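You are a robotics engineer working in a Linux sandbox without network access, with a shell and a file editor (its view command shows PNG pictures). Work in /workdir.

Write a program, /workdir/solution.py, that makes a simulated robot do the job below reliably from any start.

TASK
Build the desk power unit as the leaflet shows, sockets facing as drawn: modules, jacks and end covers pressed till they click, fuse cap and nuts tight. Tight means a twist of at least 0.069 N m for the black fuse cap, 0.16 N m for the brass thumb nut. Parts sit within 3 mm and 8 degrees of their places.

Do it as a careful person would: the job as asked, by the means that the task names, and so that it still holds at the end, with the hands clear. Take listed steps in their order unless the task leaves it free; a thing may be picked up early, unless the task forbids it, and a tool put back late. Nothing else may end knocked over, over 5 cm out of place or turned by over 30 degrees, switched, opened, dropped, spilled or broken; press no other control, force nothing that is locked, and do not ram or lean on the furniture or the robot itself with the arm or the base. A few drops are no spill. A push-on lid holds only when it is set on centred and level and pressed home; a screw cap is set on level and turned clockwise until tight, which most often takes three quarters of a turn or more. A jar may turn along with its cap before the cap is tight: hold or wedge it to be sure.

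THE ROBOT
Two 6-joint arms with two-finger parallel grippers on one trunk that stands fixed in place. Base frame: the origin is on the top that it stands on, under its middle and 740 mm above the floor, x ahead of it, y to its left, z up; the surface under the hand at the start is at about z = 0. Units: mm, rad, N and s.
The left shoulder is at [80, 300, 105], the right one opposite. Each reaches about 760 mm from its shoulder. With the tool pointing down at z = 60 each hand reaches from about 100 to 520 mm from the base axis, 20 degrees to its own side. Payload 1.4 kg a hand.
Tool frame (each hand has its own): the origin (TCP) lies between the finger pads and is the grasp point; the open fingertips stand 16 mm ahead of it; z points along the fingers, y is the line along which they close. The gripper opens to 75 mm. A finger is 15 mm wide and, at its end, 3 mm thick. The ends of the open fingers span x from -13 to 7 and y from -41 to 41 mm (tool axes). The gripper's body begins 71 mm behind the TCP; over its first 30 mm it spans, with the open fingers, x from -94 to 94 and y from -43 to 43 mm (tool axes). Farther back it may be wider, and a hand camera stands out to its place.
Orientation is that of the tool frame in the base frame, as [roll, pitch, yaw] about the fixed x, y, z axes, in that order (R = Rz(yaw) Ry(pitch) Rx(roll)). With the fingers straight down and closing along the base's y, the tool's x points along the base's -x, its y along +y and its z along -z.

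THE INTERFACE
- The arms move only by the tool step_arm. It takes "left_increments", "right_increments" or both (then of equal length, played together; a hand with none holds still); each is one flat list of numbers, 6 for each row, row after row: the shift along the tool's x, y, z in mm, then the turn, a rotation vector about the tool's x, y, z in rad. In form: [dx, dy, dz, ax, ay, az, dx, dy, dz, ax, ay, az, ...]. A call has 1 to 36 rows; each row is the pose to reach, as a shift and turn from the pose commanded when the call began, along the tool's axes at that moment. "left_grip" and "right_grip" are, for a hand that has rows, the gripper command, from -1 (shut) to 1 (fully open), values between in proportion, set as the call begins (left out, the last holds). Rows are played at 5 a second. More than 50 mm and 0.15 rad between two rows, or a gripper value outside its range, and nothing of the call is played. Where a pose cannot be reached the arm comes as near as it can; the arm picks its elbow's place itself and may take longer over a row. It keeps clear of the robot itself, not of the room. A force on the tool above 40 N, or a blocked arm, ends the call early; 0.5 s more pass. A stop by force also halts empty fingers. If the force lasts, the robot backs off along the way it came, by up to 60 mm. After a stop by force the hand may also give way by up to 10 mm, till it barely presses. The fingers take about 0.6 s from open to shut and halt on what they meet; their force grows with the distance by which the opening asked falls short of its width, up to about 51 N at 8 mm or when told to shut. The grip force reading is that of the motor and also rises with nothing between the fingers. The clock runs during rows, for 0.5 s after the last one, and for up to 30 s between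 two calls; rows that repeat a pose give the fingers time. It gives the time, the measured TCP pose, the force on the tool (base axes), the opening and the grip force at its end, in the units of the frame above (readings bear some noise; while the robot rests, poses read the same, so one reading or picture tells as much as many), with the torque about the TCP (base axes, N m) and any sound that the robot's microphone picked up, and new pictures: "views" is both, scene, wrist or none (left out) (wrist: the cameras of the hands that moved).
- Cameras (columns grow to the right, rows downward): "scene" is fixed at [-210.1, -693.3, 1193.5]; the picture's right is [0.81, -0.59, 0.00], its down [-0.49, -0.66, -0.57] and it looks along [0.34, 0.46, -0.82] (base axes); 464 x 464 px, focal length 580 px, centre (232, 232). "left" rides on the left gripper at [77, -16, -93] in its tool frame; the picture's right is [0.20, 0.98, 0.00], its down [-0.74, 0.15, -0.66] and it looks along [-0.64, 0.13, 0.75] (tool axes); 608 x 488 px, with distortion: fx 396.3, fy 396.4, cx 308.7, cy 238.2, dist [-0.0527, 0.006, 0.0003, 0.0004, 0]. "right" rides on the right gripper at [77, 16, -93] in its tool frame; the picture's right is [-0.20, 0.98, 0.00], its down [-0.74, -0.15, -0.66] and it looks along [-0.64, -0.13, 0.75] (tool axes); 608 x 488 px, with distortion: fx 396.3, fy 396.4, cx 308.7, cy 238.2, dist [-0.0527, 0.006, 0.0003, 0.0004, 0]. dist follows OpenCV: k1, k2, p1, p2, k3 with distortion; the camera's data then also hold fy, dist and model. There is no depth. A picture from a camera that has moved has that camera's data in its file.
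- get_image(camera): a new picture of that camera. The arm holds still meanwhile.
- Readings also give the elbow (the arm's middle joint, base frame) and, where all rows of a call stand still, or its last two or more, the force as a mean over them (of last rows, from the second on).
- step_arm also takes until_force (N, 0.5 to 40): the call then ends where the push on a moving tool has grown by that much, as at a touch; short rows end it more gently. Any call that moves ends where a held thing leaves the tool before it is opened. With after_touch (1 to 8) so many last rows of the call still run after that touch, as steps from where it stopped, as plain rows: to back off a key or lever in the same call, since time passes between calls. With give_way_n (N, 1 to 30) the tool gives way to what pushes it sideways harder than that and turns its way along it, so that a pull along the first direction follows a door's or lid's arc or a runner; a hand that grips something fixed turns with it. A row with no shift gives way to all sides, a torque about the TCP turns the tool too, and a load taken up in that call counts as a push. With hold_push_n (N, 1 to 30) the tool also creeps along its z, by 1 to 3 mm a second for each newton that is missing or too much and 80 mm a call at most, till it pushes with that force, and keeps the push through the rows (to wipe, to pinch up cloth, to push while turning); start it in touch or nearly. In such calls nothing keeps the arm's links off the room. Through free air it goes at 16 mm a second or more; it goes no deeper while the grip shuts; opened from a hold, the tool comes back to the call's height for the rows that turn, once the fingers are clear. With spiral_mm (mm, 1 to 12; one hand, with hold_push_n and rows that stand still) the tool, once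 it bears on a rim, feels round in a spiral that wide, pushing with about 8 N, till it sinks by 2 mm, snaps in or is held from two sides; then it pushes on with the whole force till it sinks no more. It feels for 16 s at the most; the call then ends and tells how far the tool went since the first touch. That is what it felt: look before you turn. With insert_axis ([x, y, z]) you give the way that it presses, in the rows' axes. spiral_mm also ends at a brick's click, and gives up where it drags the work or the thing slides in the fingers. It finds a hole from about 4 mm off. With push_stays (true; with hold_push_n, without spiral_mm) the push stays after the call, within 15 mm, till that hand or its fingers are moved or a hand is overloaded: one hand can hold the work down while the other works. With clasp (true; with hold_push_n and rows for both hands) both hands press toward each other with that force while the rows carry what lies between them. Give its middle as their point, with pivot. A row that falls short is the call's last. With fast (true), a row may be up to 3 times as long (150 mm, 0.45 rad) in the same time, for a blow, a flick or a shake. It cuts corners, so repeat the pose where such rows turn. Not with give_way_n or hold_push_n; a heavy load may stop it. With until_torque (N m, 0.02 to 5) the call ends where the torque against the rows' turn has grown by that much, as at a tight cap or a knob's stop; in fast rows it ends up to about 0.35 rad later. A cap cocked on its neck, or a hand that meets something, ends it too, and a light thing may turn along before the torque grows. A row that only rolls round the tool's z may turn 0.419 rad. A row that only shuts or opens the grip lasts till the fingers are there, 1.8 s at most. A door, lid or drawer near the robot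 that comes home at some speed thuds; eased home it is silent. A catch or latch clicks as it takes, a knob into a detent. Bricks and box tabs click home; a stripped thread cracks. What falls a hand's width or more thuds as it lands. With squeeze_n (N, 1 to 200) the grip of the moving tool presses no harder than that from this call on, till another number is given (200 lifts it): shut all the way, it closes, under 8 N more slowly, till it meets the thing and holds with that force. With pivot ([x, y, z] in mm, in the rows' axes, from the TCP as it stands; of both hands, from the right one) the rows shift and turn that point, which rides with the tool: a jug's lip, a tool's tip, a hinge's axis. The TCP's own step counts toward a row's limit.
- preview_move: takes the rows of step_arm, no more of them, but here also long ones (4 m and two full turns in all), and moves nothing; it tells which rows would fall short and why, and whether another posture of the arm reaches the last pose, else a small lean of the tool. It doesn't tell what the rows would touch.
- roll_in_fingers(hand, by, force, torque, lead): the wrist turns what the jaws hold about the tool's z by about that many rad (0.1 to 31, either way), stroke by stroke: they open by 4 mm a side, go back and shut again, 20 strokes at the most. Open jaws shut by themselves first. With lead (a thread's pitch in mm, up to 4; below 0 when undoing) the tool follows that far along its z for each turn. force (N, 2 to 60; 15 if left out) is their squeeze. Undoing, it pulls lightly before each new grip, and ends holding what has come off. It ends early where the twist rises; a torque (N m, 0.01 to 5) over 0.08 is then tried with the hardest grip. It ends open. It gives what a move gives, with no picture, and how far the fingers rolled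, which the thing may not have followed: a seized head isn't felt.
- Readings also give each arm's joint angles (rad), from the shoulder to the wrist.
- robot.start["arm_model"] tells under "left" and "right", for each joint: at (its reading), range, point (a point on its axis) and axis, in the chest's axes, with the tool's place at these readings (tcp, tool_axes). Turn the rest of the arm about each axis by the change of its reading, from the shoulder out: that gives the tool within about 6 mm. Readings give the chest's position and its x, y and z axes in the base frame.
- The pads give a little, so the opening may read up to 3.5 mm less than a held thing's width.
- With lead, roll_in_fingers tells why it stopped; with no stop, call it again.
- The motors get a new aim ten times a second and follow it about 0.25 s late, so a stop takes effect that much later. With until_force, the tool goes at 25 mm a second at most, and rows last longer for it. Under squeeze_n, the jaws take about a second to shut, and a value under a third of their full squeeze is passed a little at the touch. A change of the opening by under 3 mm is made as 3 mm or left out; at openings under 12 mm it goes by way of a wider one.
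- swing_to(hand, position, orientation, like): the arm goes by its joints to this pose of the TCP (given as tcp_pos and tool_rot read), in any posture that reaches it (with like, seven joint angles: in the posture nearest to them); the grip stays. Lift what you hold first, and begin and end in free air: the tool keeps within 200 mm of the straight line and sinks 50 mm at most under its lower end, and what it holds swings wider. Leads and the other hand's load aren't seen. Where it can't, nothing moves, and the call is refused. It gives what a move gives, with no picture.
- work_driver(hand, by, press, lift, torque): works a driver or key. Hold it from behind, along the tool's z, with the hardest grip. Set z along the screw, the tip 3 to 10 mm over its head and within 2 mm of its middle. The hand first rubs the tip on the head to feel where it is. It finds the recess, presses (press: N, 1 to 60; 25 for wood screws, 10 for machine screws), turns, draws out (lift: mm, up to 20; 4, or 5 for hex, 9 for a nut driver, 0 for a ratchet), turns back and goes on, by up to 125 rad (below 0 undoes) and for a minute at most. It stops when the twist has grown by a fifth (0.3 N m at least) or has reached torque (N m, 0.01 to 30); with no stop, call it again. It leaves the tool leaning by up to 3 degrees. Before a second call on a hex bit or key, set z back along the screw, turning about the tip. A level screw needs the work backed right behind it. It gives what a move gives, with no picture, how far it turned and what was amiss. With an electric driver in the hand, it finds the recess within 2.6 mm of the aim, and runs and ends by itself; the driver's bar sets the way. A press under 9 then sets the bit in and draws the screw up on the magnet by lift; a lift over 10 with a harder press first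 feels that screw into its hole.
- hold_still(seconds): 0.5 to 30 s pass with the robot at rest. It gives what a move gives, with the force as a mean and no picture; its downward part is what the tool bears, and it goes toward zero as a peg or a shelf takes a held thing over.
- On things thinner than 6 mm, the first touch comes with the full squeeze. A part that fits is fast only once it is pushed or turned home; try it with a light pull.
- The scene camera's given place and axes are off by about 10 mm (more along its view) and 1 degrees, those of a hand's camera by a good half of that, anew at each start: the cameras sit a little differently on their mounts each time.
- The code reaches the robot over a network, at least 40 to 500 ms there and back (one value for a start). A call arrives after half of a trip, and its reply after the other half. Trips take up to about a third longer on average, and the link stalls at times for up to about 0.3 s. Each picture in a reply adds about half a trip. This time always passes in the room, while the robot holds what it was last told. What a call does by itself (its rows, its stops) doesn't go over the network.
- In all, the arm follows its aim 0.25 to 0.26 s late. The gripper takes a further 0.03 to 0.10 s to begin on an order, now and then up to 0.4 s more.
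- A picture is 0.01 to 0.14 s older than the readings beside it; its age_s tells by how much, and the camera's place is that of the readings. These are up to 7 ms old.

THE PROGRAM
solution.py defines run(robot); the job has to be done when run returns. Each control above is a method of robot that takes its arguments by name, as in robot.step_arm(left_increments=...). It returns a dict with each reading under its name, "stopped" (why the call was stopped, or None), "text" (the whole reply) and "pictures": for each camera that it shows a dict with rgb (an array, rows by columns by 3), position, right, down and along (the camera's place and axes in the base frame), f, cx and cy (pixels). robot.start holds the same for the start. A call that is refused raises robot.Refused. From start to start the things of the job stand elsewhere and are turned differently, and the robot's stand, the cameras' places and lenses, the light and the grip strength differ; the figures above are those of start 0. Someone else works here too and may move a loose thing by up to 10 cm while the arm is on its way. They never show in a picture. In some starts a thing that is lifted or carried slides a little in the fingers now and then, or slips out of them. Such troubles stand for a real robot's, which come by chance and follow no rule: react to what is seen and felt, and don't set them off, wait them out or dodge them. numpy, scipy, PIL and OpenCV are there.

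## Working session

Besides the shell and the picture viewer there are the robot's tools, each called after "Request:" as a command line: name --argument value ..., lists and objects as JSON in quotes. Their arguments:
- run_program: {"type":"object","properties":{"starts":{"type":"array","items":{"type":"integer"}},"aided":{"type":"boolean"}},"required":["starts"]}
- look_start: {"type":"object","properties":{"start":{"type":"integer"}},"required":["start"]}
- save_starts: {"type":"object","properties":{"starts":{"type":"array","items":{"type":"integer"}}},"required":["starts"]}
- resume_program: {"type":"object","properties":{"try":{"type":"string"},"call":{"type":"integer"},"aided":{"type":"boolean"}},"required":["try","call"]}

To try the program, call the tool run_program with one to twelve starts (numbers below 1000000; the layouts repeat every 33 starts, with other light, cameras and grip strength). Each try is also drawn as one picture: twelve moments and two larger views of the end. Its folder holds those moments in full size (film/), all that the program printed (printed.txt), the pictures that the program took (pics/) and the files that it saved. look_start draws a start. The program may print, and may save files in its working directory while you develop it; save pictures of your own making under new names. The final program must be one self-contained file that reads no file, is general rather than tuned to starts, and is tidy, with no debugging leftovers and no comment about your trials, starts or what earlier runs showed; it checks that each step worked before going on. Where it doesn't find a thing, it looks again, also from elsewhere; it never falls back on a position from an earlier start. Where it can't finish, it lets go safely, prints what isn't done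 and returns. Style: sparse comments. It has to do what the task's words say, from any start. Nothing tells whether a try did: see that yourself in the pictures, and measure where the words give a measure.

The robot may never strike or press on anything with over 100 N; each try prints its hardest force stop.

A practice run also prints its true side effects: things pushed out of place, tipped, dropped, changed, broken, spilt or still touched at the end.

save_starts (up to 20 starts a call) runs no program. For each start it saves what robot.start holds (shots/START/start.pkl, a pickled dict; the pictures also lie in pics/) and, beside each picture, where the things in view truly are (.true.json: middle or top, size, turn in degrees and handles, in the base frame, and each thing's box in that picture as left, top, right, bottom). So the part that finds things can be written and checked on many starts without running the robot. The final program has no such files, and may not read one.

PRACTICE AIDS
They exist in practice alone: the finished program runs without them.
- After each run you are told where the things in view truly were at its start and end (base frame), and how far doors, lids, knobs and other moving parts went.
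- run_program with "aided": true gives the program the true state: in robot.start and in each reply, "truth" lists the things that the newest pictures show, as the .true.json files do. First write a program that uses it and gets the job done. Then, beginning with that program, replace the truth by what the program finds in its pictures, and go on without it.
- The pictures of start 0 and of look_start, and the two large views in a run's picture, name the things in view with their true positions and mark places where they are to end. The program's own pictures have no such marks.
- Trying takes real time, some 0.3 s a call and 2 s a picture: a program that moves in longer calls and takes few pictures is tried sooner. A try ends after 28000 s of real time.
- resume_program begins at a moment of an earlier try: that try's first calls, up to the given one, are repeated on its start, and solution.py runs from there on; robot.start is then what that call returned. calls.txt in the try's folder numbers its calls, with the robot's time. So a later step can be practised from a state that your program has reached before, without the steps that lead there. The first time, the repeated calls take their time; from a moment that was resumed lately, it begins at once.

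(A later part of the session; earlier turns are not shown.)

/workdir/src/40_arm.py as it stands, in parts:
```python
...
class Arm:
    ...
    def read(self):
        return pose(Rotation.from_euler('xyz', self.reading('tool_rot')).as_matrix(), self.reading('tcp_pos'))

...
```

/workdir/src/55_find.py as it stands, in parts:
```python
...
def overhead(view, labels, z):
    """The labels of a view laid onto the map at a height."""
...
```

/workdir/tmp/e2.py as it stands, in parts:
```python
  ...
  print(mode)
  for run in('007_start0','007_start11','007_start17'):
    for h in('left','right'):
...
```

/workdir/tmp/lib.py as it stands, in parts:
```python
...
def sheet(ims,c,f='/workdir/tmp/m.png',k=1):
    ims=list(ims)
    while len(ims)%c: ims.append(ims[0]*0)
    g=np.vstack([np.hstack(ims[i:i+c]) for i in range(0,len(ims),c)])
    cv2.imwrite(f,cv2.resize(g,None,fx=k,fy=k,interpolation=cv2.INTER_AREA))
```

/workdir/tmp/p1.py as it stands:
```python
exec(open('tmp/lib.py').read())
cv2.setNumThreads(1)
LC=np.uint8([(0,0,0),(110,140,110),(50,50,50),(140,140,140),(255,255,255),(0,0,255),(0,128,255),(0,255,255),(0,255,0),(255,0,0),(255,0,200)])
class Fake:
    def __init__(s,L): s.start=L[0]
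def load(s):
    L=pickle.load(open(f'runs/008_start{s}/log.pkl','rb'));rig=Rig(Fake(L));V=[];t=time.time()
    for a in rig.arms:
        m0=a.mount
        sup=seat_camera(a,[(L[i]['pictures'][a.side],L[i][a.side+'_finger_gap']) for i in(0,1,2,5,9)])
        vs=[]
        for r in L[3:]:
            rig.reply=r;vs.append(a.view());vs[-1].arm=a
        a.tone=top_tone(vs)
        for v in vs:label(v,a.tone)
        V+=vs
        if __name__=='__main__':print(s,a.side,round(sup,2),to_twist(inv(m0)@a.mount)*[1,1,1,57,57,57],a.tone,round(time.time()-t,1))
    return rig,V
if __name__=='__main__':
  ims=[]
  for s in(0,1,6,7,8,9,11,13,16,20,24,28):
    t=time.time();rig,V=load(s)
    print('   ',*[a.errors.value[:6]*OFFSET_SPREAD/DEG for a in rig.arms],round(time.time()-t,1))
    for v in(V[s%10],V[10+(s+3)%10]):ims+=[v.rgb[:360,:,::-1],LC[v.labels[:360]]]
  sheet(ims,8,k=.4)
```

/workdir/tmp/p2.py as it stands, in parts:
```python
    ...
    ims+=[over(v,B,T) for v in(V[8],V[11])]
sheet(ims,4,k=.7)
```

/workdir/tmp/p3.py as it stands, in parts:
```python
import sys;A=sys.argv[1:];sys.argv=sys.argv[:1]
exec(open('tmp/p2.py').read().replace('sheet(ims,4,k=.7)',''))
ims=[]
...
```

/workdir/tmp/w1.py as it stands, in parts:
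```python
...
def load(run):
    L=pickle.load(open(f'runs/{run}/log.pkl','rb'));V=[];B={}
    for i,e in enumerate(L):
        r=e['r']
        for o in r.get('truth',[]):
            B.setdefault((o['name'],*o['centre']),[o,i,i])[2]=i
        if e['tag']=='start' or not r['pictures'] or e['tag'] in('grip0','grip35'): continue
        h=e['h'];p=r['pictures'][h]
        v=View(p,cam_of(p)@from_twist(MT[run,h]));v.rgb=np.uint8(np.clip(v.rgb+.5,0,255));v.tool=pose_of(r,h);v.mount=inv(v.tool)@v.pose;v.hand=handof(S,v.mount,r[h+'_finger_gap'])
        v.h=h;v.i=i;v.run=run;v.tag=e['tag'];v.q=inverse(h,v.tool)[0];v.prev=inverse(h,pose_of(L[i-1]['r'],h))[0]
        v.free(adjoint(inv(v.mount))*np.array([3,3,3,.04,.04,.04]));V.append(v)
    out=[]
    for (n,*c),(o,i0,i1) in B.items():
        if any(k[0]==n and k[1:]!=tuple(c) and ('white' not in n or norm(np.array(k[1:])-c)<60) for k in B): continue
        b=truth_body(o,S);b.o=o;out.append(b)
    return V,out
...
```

View /workdir/tmp/m.png

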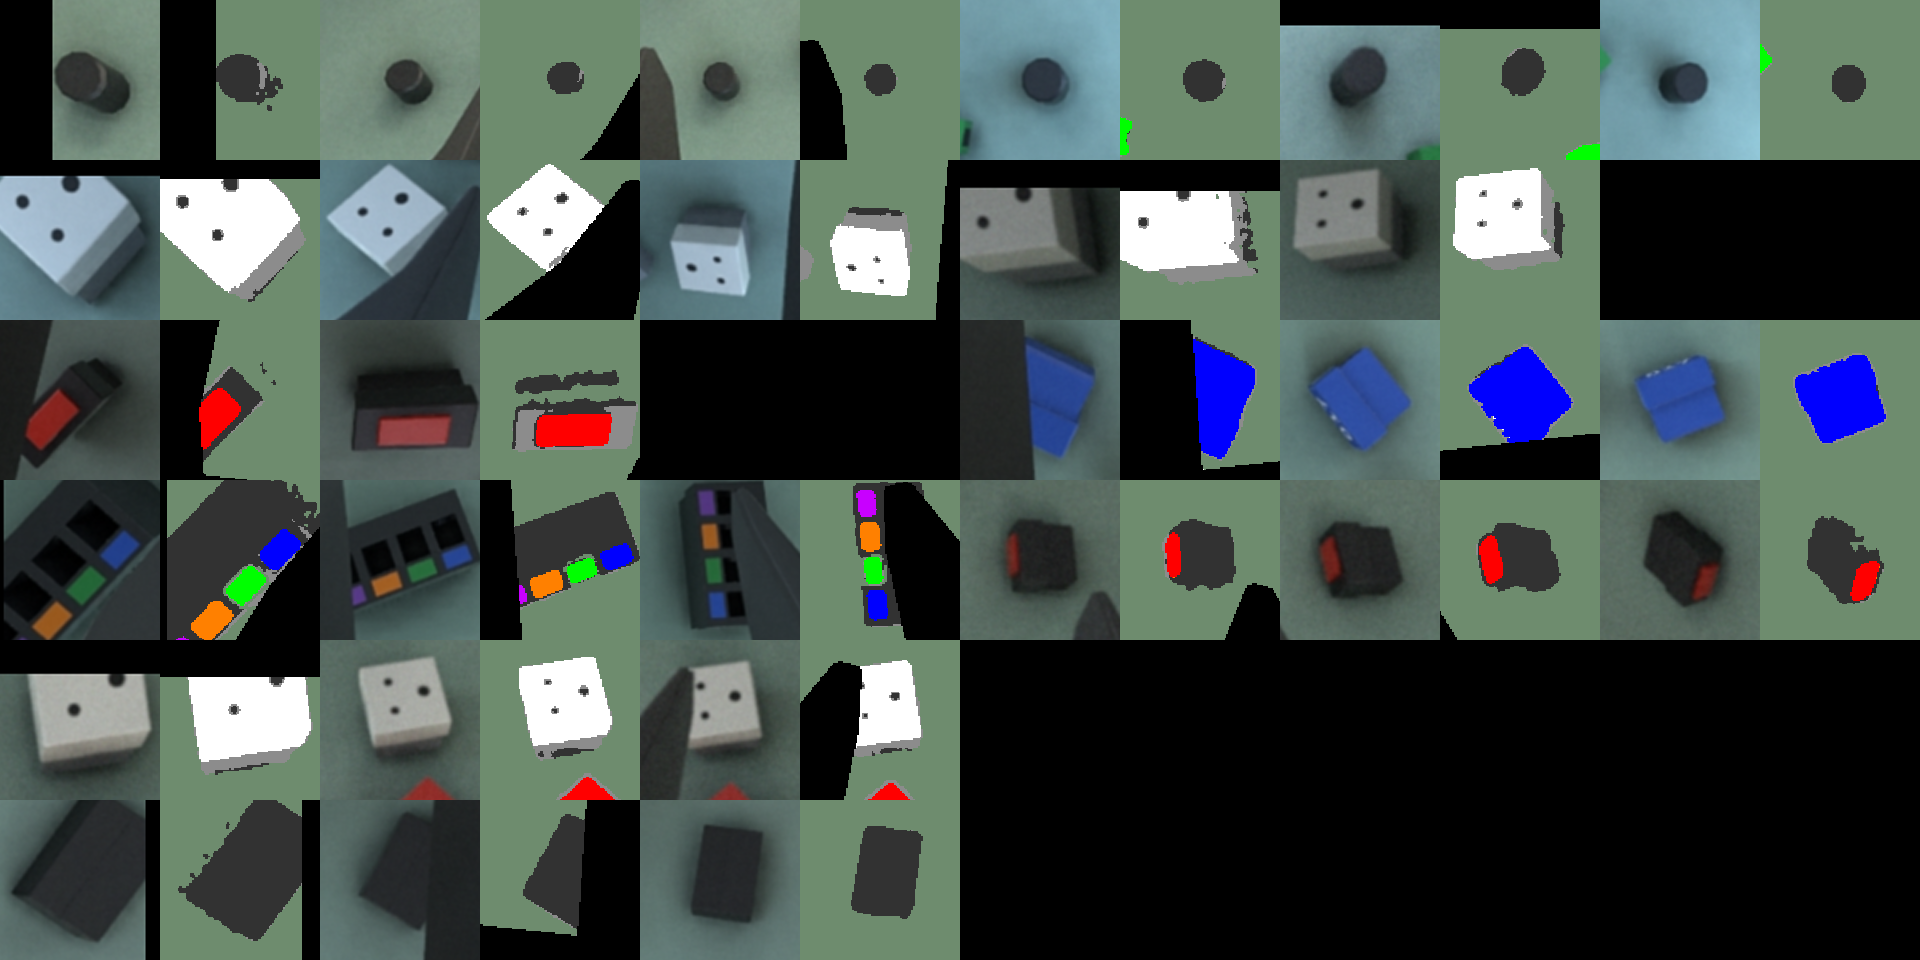

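```bash
cd /workdir && export OMP_NUM_THREADS=1 && cat > tmp/p4.py <<'EOF'
import sys;A=sys.argv[1:];sys.argv=sys.argv[:1]+['9']
exec(open('tmp/p2.py').read().replace('sheet(ims,4,k=.7)',''))
o=[]
for z in(2,30):
    m=np.array([overhead(v,v.labels,z) for v in V]);f=(m>1).sum(0)/((m>0).sum(0)+.01)
    im=cv2.cvtColor(np.uint8(255-f*255),8);im[(m>0).sum(0)==0]=(200,150,150)
    im=cv2.resize(im[60:230,220:680],None,fx=2,fy=2,interpolation=cv2.INTER_NEAREST)
    im[40::50,::3]=(0,0,255);im[::3,10::50]=(0,0,255);im[140]=im[:,460]=(0,160,0);o.append(im[::-1,::-1])
row=[]
for run in('007_start0','007_start11','007_start17'):
    L=pickle.load(open(f'runs/{run}/log.pkl','rb'))
    for e in L:
        if 'cap' in e['tag']:
            im=e['r']['pictures'][e['h']]['rgb'][115:225,255:365][::-1,::-1,::-1];row.append(cv2.resize(np.uint8(255*(im/255.)**.55),(340,340),interpolation=cv2.INTER_CUBIC))
cv2.imwrite('tmp/m.png',np.vstack([np.hstack([o[0]]+row[:3]),np.hstack([o[1]]+row[3:6])]))
EOF
python3 tmp/p4.py >/dev/null
```

```text
(no output)
```

View /workdir/tmp/m.png

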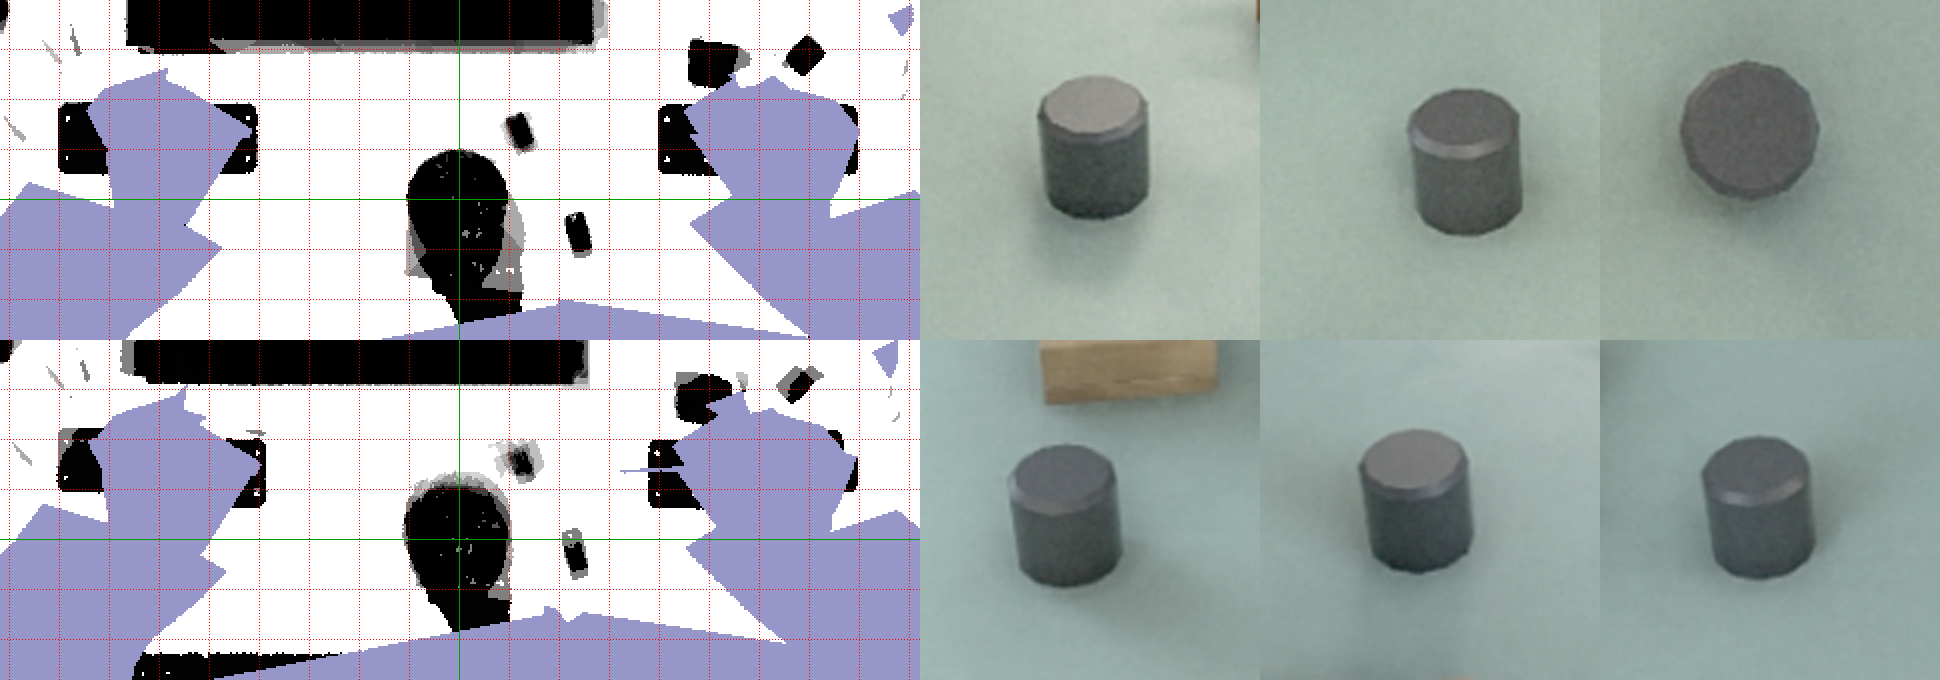

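```bash
cd /workdir && ls -la . src tmp runs | head -150
```

```text
.:
total 68
drwxr-xr-x  8 agent agent  4096 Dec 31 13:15 .
drwxr-xr-x 22 root  root   4096 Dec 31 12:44 ..
drwxr-xr-x  2 agent agent  4096 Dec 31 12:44 pics
drwxr-xr-x 21 agent agent  4096 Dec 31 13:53 runs
drwxr-xr-x 37 agent agent  4096 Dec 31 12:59 shots
-rw-r--r--  1 agent agent 31489 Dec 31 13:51 solution.py
drwxr-xr-x  2 agent agent  4096 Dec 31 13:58 src
drwxr-xr-x  3 agent agent  4096 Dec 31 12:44 start0
drwxr-xr-x  5 agent agent  4096 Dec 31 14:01 tmp

runs:
total 84
drwxr-xr-x 21 agent agent 4096 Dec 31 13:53 .
drwxr-xr-x  8 agent agent 4096 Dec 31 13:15 ..
drwxr-xr-x  3 agent agent 4096 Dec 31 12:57 002_start1
drwxr-xr-x  4 agent agent 4096 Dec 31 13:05 004_start0
drwxr-xr-x  4 agent agent 4096 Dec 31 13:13 005_start0
drwxr-xr-x  4 agent agent 4096 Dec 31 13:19 006_start11
drwxr-xr-x  4 agent agent 4096 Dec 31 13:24 007_start0
drwxr-xr-x  4 agent agent 4096 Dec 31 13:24 007_start11
drwxr-xr-x  4 agent agent 4096 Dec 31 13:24 007_start17
drwxr-xr-x  4 agent agent 4096 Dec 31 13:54 008_start0
drwxr-xr-x  4 agent agent 4096 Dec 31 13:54 008_start1
drwxr-xr-x  4 agent agent 4096 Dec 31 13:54 008_start11
drwxr-xr-x  4 agent agent 4096 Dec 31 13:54 008_start13
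drwxr-xr-x  4 agent agent 4096 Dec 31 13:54 008_start16
drwxr-xr-x  4 agent agent 4096 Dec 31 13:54 008_start20
drwxr-xr-x  4 agent agent 4096 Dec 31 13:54 008_start24
drwxr-xr-x  4 agent agent 4096 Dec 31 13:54 008_start28
drwxr-xr-x  4 agent agent 4096 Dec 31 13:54 008_start6
drwxr-xr-x  4 agent agent 4096 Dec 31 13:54 008_start7
drwxr-xr-x  4 agent agent 4096 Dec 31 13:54 008_start8
drwxr-xr-x  4 agent agent 4096 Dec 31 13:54 008_start9

src:
total 92
drwxr-xr-x 2 agent agent  4096 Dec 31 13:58 .
drwxr-xr-x 8 agent agent  4096 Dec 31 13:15 ..
-rw-r--r-- 1 agent agent  4477 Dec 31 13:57 10_geom.py
-rw-r--r-- 1 agent agent  4228 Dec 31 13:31 20_shapes.py
-rw-r--r-- 1 agent agent  5662 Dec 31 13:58 25_parts.py
-rw-r--r-- 1 agent agent 12321 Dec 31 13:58 30_vision.py
-rw-r--r-- 1 agent agent  6163 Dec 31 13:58 35_colour.py
-rw-r--r-- 1 agent agent  6278 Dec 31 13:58 40_arm.py
-rw-r--r-- 1 agent agent  3034 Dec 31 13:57 50_world.py
-rw-r--r-- 1 agent agent  6085 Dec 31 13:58 55_find.py
-rw-r--r-- 1 agent agent  2698 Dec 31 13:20 x1.py
-rw-r--r-- 1 agent agent  1168 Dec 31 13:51 x2.py
-rw-r--r-- 1 agent agent  3746 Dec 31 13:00 xbase.py
-rw-r--r-- 1 agent agent  1383 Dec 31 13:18 xbase2.py

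tmp:
total 22976
drwxr-xr-x 5 agent agent    4096 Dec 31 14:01 .
drwxr-xr-x 8 agent agent    4096 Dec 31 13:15 ..
-rw-r--r-- 1 agent agent     845 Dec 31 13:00 a.py
-rw-r--r-- 1 agent agent     443 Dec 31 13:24 crop.py
-rw-r--r-- 1 agent agent    4187 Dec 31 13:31 dims.py
-rw-r--r-- 1 agent agent    2091 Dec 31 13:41 e1.py
-rw-r--r-- 1 agent agent    2237 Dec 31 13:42 e2.py
-rw-r--r-- 1 agent agent  189912 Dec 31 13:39 err.pkl
-rw-r--r-- 1 agent agent    1607 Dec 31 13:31 fing.py
-rw-r--r-- 1 agent agent    1117 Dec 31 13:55 g.py
-rw-r--r-- 1 agent agent    1205 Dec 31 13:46 lib.py
-rw-r--r-- 1 agent agent     316 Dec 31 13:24 ls.py
-rw-r--r-- 1 agent agent  613972 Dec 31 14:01 m.png
-rw-r--r-- 1 agent agent 2785352 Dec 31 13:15 m2.png
-rw-r--r-- 1 agent agent     818 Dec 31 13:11 mos.py
-rw-r--r-- 1 agent agent 4088497 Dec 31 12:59 mos0.png
-rw-r--r-- 1 agent agent 4133778 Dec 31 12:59 mos1.png
-rw-r--r-- 1 agent agent 3570785 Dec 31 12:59 mos2.png
-rw-r--r-- 1 agent agent    8033 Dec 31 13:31 mounts.pkl
-rw-r--r-- 1 agent agent    4013 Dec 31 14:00 o2.txt
-rw-r--r-- 1 agent agent    1129 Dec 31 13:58 p1.py
-rw-r--r-- 1 agent agent    2361 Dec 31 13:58 p2.py
-rw-r--r-- 1 agent agent     661 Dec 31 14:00 p3.py
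-rw-r--r-- 1 agent agent     917 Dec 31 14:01 p4.py
-rw-r--r-- 1 agent agent    6858 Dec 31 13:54 ps.txt
drwxr-xr-x 2 agent agent    4096 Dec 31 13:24 s0
drwxr-xr-x 2 agent agent    4096 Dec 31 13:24 s11
drwxr-xr-x 2 agent agent    4096 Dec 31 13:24 s17
-rw-r--r-- 1 agent agent 2077337 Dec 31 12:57 scene0.png
-rw-r--r-- 1 agent agent 1958951 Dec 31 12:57 scene1.png
-rw-r--r-- 1 agent agent 1790613 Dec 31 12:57 scene2.png
-rw-r--r-- 1 agent agent 1928507 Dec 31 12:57 scene3.png
-rw-r--r-- 1 agent agent    3347 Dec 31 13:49 sv.py
-rw-r--r-- 1 agent agent     942 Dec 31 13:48 tr.py
-rw-r--r-- 1 agent agent   81329 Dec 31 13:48 truth.pkl
-rw-r--r-- 1 agent agent    1926 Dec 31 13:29 v.py
-rw-r--r-- 1 agent agent     516 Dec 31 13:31 w0.py
-rw-r--r-- 1 agent agent   47034 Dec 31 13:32 w1.pkl
-rw-r--r-- 1 agent agent    2716 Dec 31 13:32 w1.py
-rw-r--r-- 1 agent agent   50871 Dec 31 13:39 w2.pkl
-rw-r--r-- 1 agent agent    2170 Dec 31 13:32 w2.py
-rw-r--r-- 1 agent agent   50039 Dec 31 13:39 w2_old.pkl
```

```bash
cd /workdir && cat src/10_geom.py src/20_shapes.py src/25_parts.py
```

```text
"""Builds the desk power unit with two arms and their hand cameras.

The hands survey the top, and every part is found by fitting its edges to the pictures. A part is set down and
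taken again until it hangs upright from a hand that reaches its place, and is then guided in by sight.
"""
import itertools
import re

import cv2
import numpy as np
from scipy import ndimage
from scipy.spatial import ConvexHull
from scipy.spatial.transform import Rotation

DEG = np.pi / 180
UP = np.array([0., 0, 1])
DOWN = np.diag([-1., 1, -1])


class Failed(Exception):
    """A step did not work out."""


# ---------------------------------------------------------------- geometry

def rot(vector):
    return cv2.Rodrigues(np.array(vector, float))[0]


def rotvec(R):
    return Rotation.from_matrix(R).as_rotvec()


def pose(R=None, p=(0, 0, 0)):
    M = np.eye(4)
    if R is not None:
        M[:3, :3] = R
    M[:3, 3] = p
    return M


def shift(x=0., y=0., z=0.):
    return pose(p=(x, y, z))


def turn(x=0., y=0., z=0.):
    return pose(rot((x, y, z)))


def inv(M):
    return pose(M[:3, :3].T, -M[:3, :3].T @ M[:3, 3])


def apply(M, points):
    return np.asarray(points, float) @ M[:3, :3].T + M[:3, 3]


def from_twist(t):
    return pose(rot(t[3:]), t[:3])


def to_twist(M):
    return np.r_[M[:3, 3], rotvec(M[:3, :3])]


def adjoint(M):
    A = np.zeros((6, 6))
    A[:3, :3] = A[3:, 3:] = M[:3, :3]
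    A[:3, 3:] = np.cross(M[:3, 3], M[:3, :3].T).T
    return A


def norm(v):
    return np.linalg.norm(v, axis=-1)


def unit(v):
    return v / np.maximum(norm(v), 1e-9)[..., None]


def between(A, B, share):
    return pose(A[:3, :3] @ rot(rotvec(A[:3, :3].T @ B[:3, :3]) * share), A[:3, 3] + (B[:3, 3] - A[:3, 3]) * share)


def disc(radius):
    return cv2.getStructuringElement(cv2.MORPH_ELLIPSE, (2 * radius + 1, 2 * radius + 1))


def grid(*axes):
    return np.stack(np.meshgrid(*axes, indexing='ij'), -1).astype(float)


# ---------------------------------------------------------------- kinematics

BASES = {'left': np.array([60., 300, 105]), 'right': np.array([60., -300, 105])}
SHOULDER, UPPER_ARM, FOREARM, WRIST, BEND = 20., 264., 252.24, 74., 0.2402
WRIST_TO_TCP = np.array([44., 0, 166.3])
LIMITS = np.array([[-2.58, -1.536, 0.44, -1.536, -1.536, -2.059], [2.58, 2.059, 3.054, 1.536, 1.536, 2.059]])


def links(side, q):
    """Frames of the six joints, then of the tool."""
    steps = (shift(*BASES[side]) @ turn(z=q[0]), shift(SHOULDER) @ turn(y=q[1]),
             shift(z=UPPER_ARM) @ turn(y=q[2] - BEND), shift(z=FOREARM) @ turn(y=q[3] + BEND - np.pi),
             shift(z=-WRIST) @ turn(x=q[4]), turn(z=q[5]), pose(DOWN, DOWN @ WRIST_TO_TCP))
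    return list(itertools.accumulate(steps, np.matmul))


def forward(side, q):
    """Tool poses for one or many sets of joint angles."""
    q = np.asarray(q, float)
    a = q.reshape(-1, 6).T
    fore, pitch = a[1] + a[2] - BEND, a[1] + a[2] + a[3] - np.pi
    r = SHOULDER + UPPER_ARM * np.sin(a[1]) + FOREARM * np.sin(fore) - WRIST * np.sin(pitch)
    z = UPPER_ARM * np.cos(a[1]) + FOREARM * np.cos(fore) - WRIST * np.cos(pitch)
    R = Rotation.from_euler('ZYX', np.c_[a[0], pitch, a[4]]) * Rotation.from_rotvec(np.outer(a[5], UP))
    M = np.tile(np.eye(4), (len(r), 1, 1))
    M[:, :3, :3] = R.as_matrix() @ DOWN
    M[:, :3, 3] = BASES[side] + np.c_[r * np.cos(a[0]), r * np.sin(a[0]), z] + M[:, :3, :3] @ WRIST_TO_TCP
    return M.reshape(q.shape[:-1] + (4, 4))


def inverse(side, M):
    """Joint angles for one or many tool poses, and how far inside their limits they lie."""
    R = M[..., :3, :3]
    w = M[..., :3, 3] - R @ WRIST_TO_TCP - BASES[side]
    R = R @ DOWN
    yaw = np.arctan2(w[..., 1], w[..., 0])
    c, s = np.cos(yaw)[..., None], np.sin(yaw)[..., None]
    out, across = c * R[..., 0, :] + s * R[..., 1, :], c * R[..., 1, :] - s * R[..., 0, :]
    pitch = np.arctan2(out[..., 2], R[..., 2, 2])
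    r = norm(w[..., :2]) - SHOULDER + WRIST * np.sin(pitch)
    z = w[..., 2] + WRIST * np.cos(pitch)
    elbow = np.arccos(np.clip((r * r + z * z - UPPER_ARM ** 2 - FOREARM ** 2) / (2 * UPPER_ARM * FOREARM), -1, 1))
    lift = np.arctan2(r, z) - np.arctan2(FOREARM * np.sin(elbow), UPPER_ARM + FOREARM * np.cos(elbow))
    q = np.stack([yaw, lift, elbow + BEND, pitch + np.pi - lift - elbow - BEND,
                  -np.arcsin(np.clip(across[..., 2], -1, 1)), np.arctan2(across[..., 0], across[..., 1])], -1)
    return q, np.minimum(q - LIMITS[0], LIMITS[1] - q).min(-1)


# ---------------------------------------------------------------- shapes

COLOURS = dict(top=(105, 130, 115), finger=(52, 52, 52), black=(38, 38, 38), hole=(18, 18, 18), slate=(58, 59, 62),
               white=(195, 195, 188), grey=(105, 107, 110), metal=(135, 136, 138), red=(165, 35, 30),
               yellow=(195, 165, 25), blue=(35, 70, 160), green=(35, 130, 50), orange=(200, 110, 30),
               purple=(110, 50, 145), brass=(140, 110, 20), wood=(165, 120, 70))
PAINTS = list(COLOURS)
PALETTE = np.array(list(COLOURS.values()), float)


def square(hx, hy, z, x=0., y=0.):
    return np.array([[x - hx, y - hy, z], [x + hx, y - hy, z], [x + hx, y + hy, z], [x - hx, y + hy, z]], float)


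def circle(r, z, x=0., y=0., n=12):
    a = np.arange(n) * 2 * np.pi / n
    r = r * (1 + (np.pi / n) ** 2 / 3)
    return np.c_[x + r * np.cos(a), y + r * np.sin(a), np.full(n, float(z))]


def box(colour, hx, hy, z0, z1, x=0., y=0., chamfer=0.):
    foot = [square(hx - chamfer, hy - chamfer, z0, x, y)] if chamfer else []
    return colour, foot + [square(hx, hy, z0 + chamfer, x, y), square(hx, hy, z1, x, y)]


def turned(colour, profile, x=0.):
    return colour, [circle(r, z, x) for r, z in profile]


def facing(polygon):
    return unit(np.cross(polygon, np.roll(polygon, -1, 0)).sum(0))


class Shape:
    """Convex solids, each a stack of rings, with flat marks for holes and labels."""

    def __init__(self, solids, marks=()):
        self.solids = [np.vstack(rings) for _, rings in solids]
        self.marks = [(PAINTS.index(colour), ring, facing(ring)) for colour, ring in marks]
        faces, paints, edges, self.starts = [], [], [], []
        for colour, rings in solids:
            first, n, last = len(faces), len(rings[0]), len(rings) - 1
            self.starts.append(first)
            faces += [rings[0][::-1], rings[-1]]
            for k, i in itertools.product(range(last + 1), range(n)):
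                j, side = (i + 1) % n, first + 2 + k * n
                edges.append((rings[k][i], rings[k][j], side - n + i if k else first,
                              side + i if k < last else first + 1, False))
                if k < last:
                    faces.append(np.array([rings[k][i], rings[k][j], rings[k + 1][j], rings[k + 1][i]]))
                    edges.append((rings[k][j], rings[k + 1][j], side + i, side + j, n > 4))
            paints += [PAINTS.index(colour)] * (len(faces) - first)
        self.normals = np.array([facing(f) for f in faces])
        self.offsets = np.array([n @ f.mean(0) for n, f in zip(self.normals, faces)])
        self.paints = np.array(paints)
        self.owner = np.searchsorted(self.starts, np.arange(len(faces)), 'right') - 1
        for _, ring, normal in self.marks:
            host = int(np.argmax(self.normals @ normal))
            edges += [(a, b, host, host, False) for a, b in zip(ring, np.roll(ring, -1, 0))]
        self.a, self.b, self.face_a, self.face_b, self.smooth = (np.array(column) for column in zip(*edges))
        self.points = np.vstack(self.solids)
        self.low, self.high = self.points.min(0), self.points.max(0)
        self.centre = (self.low + self.high) / 2
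        self.radius = norm(self.points - self.centre).max()

    def cast(self, eye, rays):
        """Distance, face normal and paint where each ray first meets the shape."""
        slope = rays @ self.normals.T
        t = (self.offsets - self.normals @ eye) / np.where(np.abs(slope) < 1e-9, 1e-9, slope)
        enter = np.where(slope < 0, t, -1e9)
        near = np.maximum.reduceat(enter, self.starts, 1)
        near[(near > np.minimum.reduceat(np.where(slope < 0, 1e9, t), self.starts, 1)) | (near < 0)] = np.inf
        solid, distance = near.argmin(1), near.min(1)
        face = np.where(self.owner == solid[:, None], enter, -2e9).argmax(1)
        paint, hit = self.paints[face], eye + rays * np.minimum(distance, 1e6)[:, None]
        for colour, ring, normal in self.marks:
            inward = np.cross(normal, np.roll(ring, -1, 0) - ring)
            inside = (hit @ inward.T > (ring * inward).sum(1)).all(1)
            paint[inside & (np.abs((hit - ring[0]) @ normal) < 0.01)] = colour
        return distance, self.normals[face], paint


# ---------------------------------------------------------------- parts

def spins(n):
    return np.array([turn(z=2 * np.pi * k / n) for k in range(n)])


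class Kind:
    """A sort of thing, drawn upright about the middle of its foot: x along the housing, y away from the robot.

    `grip` is the height above which the pads may hold it, `axes` are the lines along which they may close and
    `turns` tells how often it looks the same in one turn about z.
    """

    def __init__(self, name, solids, marks=(), count=1, grip=0., axes=(), turns=2):
        self.name, self.shape, self.count = name, Shape(solids, marks), count
        self.grip, self.axes, self.round = grip, axes, turns == ROUND
        self.twins = spins(turns)
        sides = [(1, 0, 0), (0, 1, 0), (-1, 0, 0), (0, -1, 0)][:max(4 // turns, 1)]
        self.rests = [shift(*-self.shape.centre * (1, 1, 0))] + [self.rest(down) for down in sides + [(0, 0, 1)] if axes]

    def rest(self, down):
        """The pose, centred over the origin, in which it lies on the face that looks this way."""
        centre, faces = self.shape.centre, ConvexHull(self.shape.points).equations
        normal = faces[np.argmin(faces[:, :3] @ down / (faces @ np.r_[centre, 1])), :3] * (np.abs(down) + UP > 0)
        R = Rotation.align_vectors([-UP], [unit(normal)])[0].as_matrix()
        return pose(R, np.r_[-(R @ centre)[:2], -(self.shape.points @ R[2]).min()])


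def module(name, colour, half, solids=(), marks=(), foot=None, axes=(0, 1, 2), **more):
    solids = [box(foot or colour, half - 1.33, 20.3, 0, 22.2, chamfer=1.8), box(colour, half, 22.5, 22.2, TOP), *solids]
    return Kind(name, solids, marks, grip=22., axes=axes, **more)


ROUND, TOP, BOTH = 24, 39.85, (-1, 1)
WALLS = -180 + 22.5 * np.array([0, 1, 2, 4, 6, 8, 10, 11, 15, 16])
FLOOR, RIM, PLATE, STUD_X, STUD_TOP, TONGUE_X, TONGUE_TOP = 6., 27.7, 2.9, 197.5, 53.2, 221.3, 24.1
PORTS = dict(zip(('blue', 'green', 'orange', 'purple'), 21.1 * (np.arange(4) - 1.5)))
PINS = [('hole', circle(3.7, TOP, 0, 11.2))] + [('hole', circle(2.65, TOP, s * 9.55, -7.95)) for s in BOTH]

SWITCH = module('switch module', 'black', 10.65, [box('red', 5.9, 13, TOP, 43.2)], axes=(0, 1))
HOLDER = module('fuse module', 'yellow', 10.65, [turned('black', [(6.9, TOP), (6.9, 46)])], [('hole', circle(3.6, 46))],
                axes=(0, 1))
WHITE = module('white socket', 'white', 21.9, marks=PINS, foot='grey', count=3, turns=1)
RED = module('red socket', 'red', 21.9, marks=PINS, turns=1)
CHARGER = module('charger module', 'grey', 10.65, marks=[('hole', square(6.5, 2.7, TOP, 0, s * 9.1)) for s in BOTH])
DATA = module('data module', 'black', 44.6, axes=(1, 2), turns=1,
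              marks=[mark for colour, x in PORTS.items()
                     for mark in (('hole', square(7.75, 8.8, TOP, x)), (colour, square(7.6, 4.6, TOP, x, 15.6)))])
NUMBER = module('number module', 'blue', 10.65)
JACKS = [Kind(colour + ' jack', [box(colour, 7.3, 8.35, 0, 31.1, chamfer=1.65)], [('hole', square(6.1, 4.5, 31.1))],
              axes=(0, 1, 2)) for colour in PORTS]
FUSE = Kind('fuse', [turned('metal', [(3.1, 0), (3.1, 5.5)]), turned('white', [(2.95, 5.5), (2.95, 26.2)]),
                     turned('metal', [(3.1, 26.2), (3.1, 31.7)])], axes=(1,), turns=ROUND)
CAP = Kind('fuse cap', [turned('black', [(10.2, 0), (10.2, 18.1), (8.8, 19.5)])], axes=(1,), turns=ROUND)
NUT = Kind('thumb nut', [turned('brass', [(7, 0), (7, 3.8)]), turned('brass', [(12.2, 3.8), (12.2, 13.9)])],
           [('hole', circle(3.25, 13.9))], count=2, grip=4., axes=(1,), turns=ROUND)
COVER = Kind('end cover', [box('black', 8.7, 28.9, 0, 38.9)], [('hole', square(4, 17.7, 0)[::-1])], count=2,
             axes=(0, 1, 2))
FRAME = Kind('fascia frame', [solid for s in BOTH for solid in (box('slate', 16.2, 29, 0, 16.7, s * 196.8),
                                                               box('slate', 180.6, 2.8, 0, 16.7, 0, s * 26.2))],
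             [('hole', circle(3.7, 16.7, s * STUD_X)) for s in BOTH], axes=(1,))
BLOCK = Kind('wooden block', [box('wood', 20, 20, 0, 15.4)], turns=4)
HOUSING = Kind('housing', [box('metal', 230.2, 28.9, 0, PLATE), box('metal', 178.5, 21, PLATE, FLOOR)]
               + [box('metal', 1.5, 21, FLOOR, RIM, x) for x in WALLS[1:-1]]
               + [solid for s in BOTH for solid in (
                   box('metal', 213, 3.95, PLATE, RIM, 0, s * 24.95), box('metal', 17.25, 21, PLATE, RIM, s * 195.75),
                   turned('metal', [(2.8, RIM), (2.8, STUD_TOP - 1.5), (1.6, STUD_TOP)], s * STUD_X),
                   ('metal', [square(3.6 - c, 17.3 - c, z, s * TONGUE_X)
                              for c, z in ((0, PLATE), (0, TONGUE_TOP - 2.3), (1.6, TONGUE_TOP))]))])
MODULES = [SWITCH, HOLDER, WHITE, WHITE, WHITE, RED, CHARGER, DATA, NUMBER]
LOOSE = list(dict.fromkeys(MODULES)) + JACKS + [CAP, NUT, COVER, BLOCK, FUSE]


def finger(s):
    rings = []
    for z, outer in (-62, 22), (-46, 19.8), (-13, 6.5), (13.6, 2.05):
        front, back, inner = np.array([6.5, -4.3, -1.05]) + np.array([1.1, -67.8, 3.9]) * (16 - z) / 78
        rings.append(square((front - back) / 2, (outer - inner) / 2, z, (front + back) / 2, s * (outer + inner) / 2))
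    rings[3][[0, 3], 2] -= 1.65
    return Kind('finger', [('finger', rings[:3]), ('finger', rings[2:])])


FINGERS = {s: finger(s) for s in BOTH}
PALM = Shape([box('finger', 52, 70, -100, -60, x=-42)])
HAND = Shape([box('finger', 100, 62, -200, 16)])
LINKS = [Shape([box('finger', 52, 55, -105, 45, x=5)]), Shape([box('finger', 42, 52, -40, UPPER_ARM + 40)]),
         Shape([box('finger', 60, 45, -40, FOREARM + 35, x=-20)]), Shape([box('finger', 70, 45, -WRIST - 35, 35)])]
```

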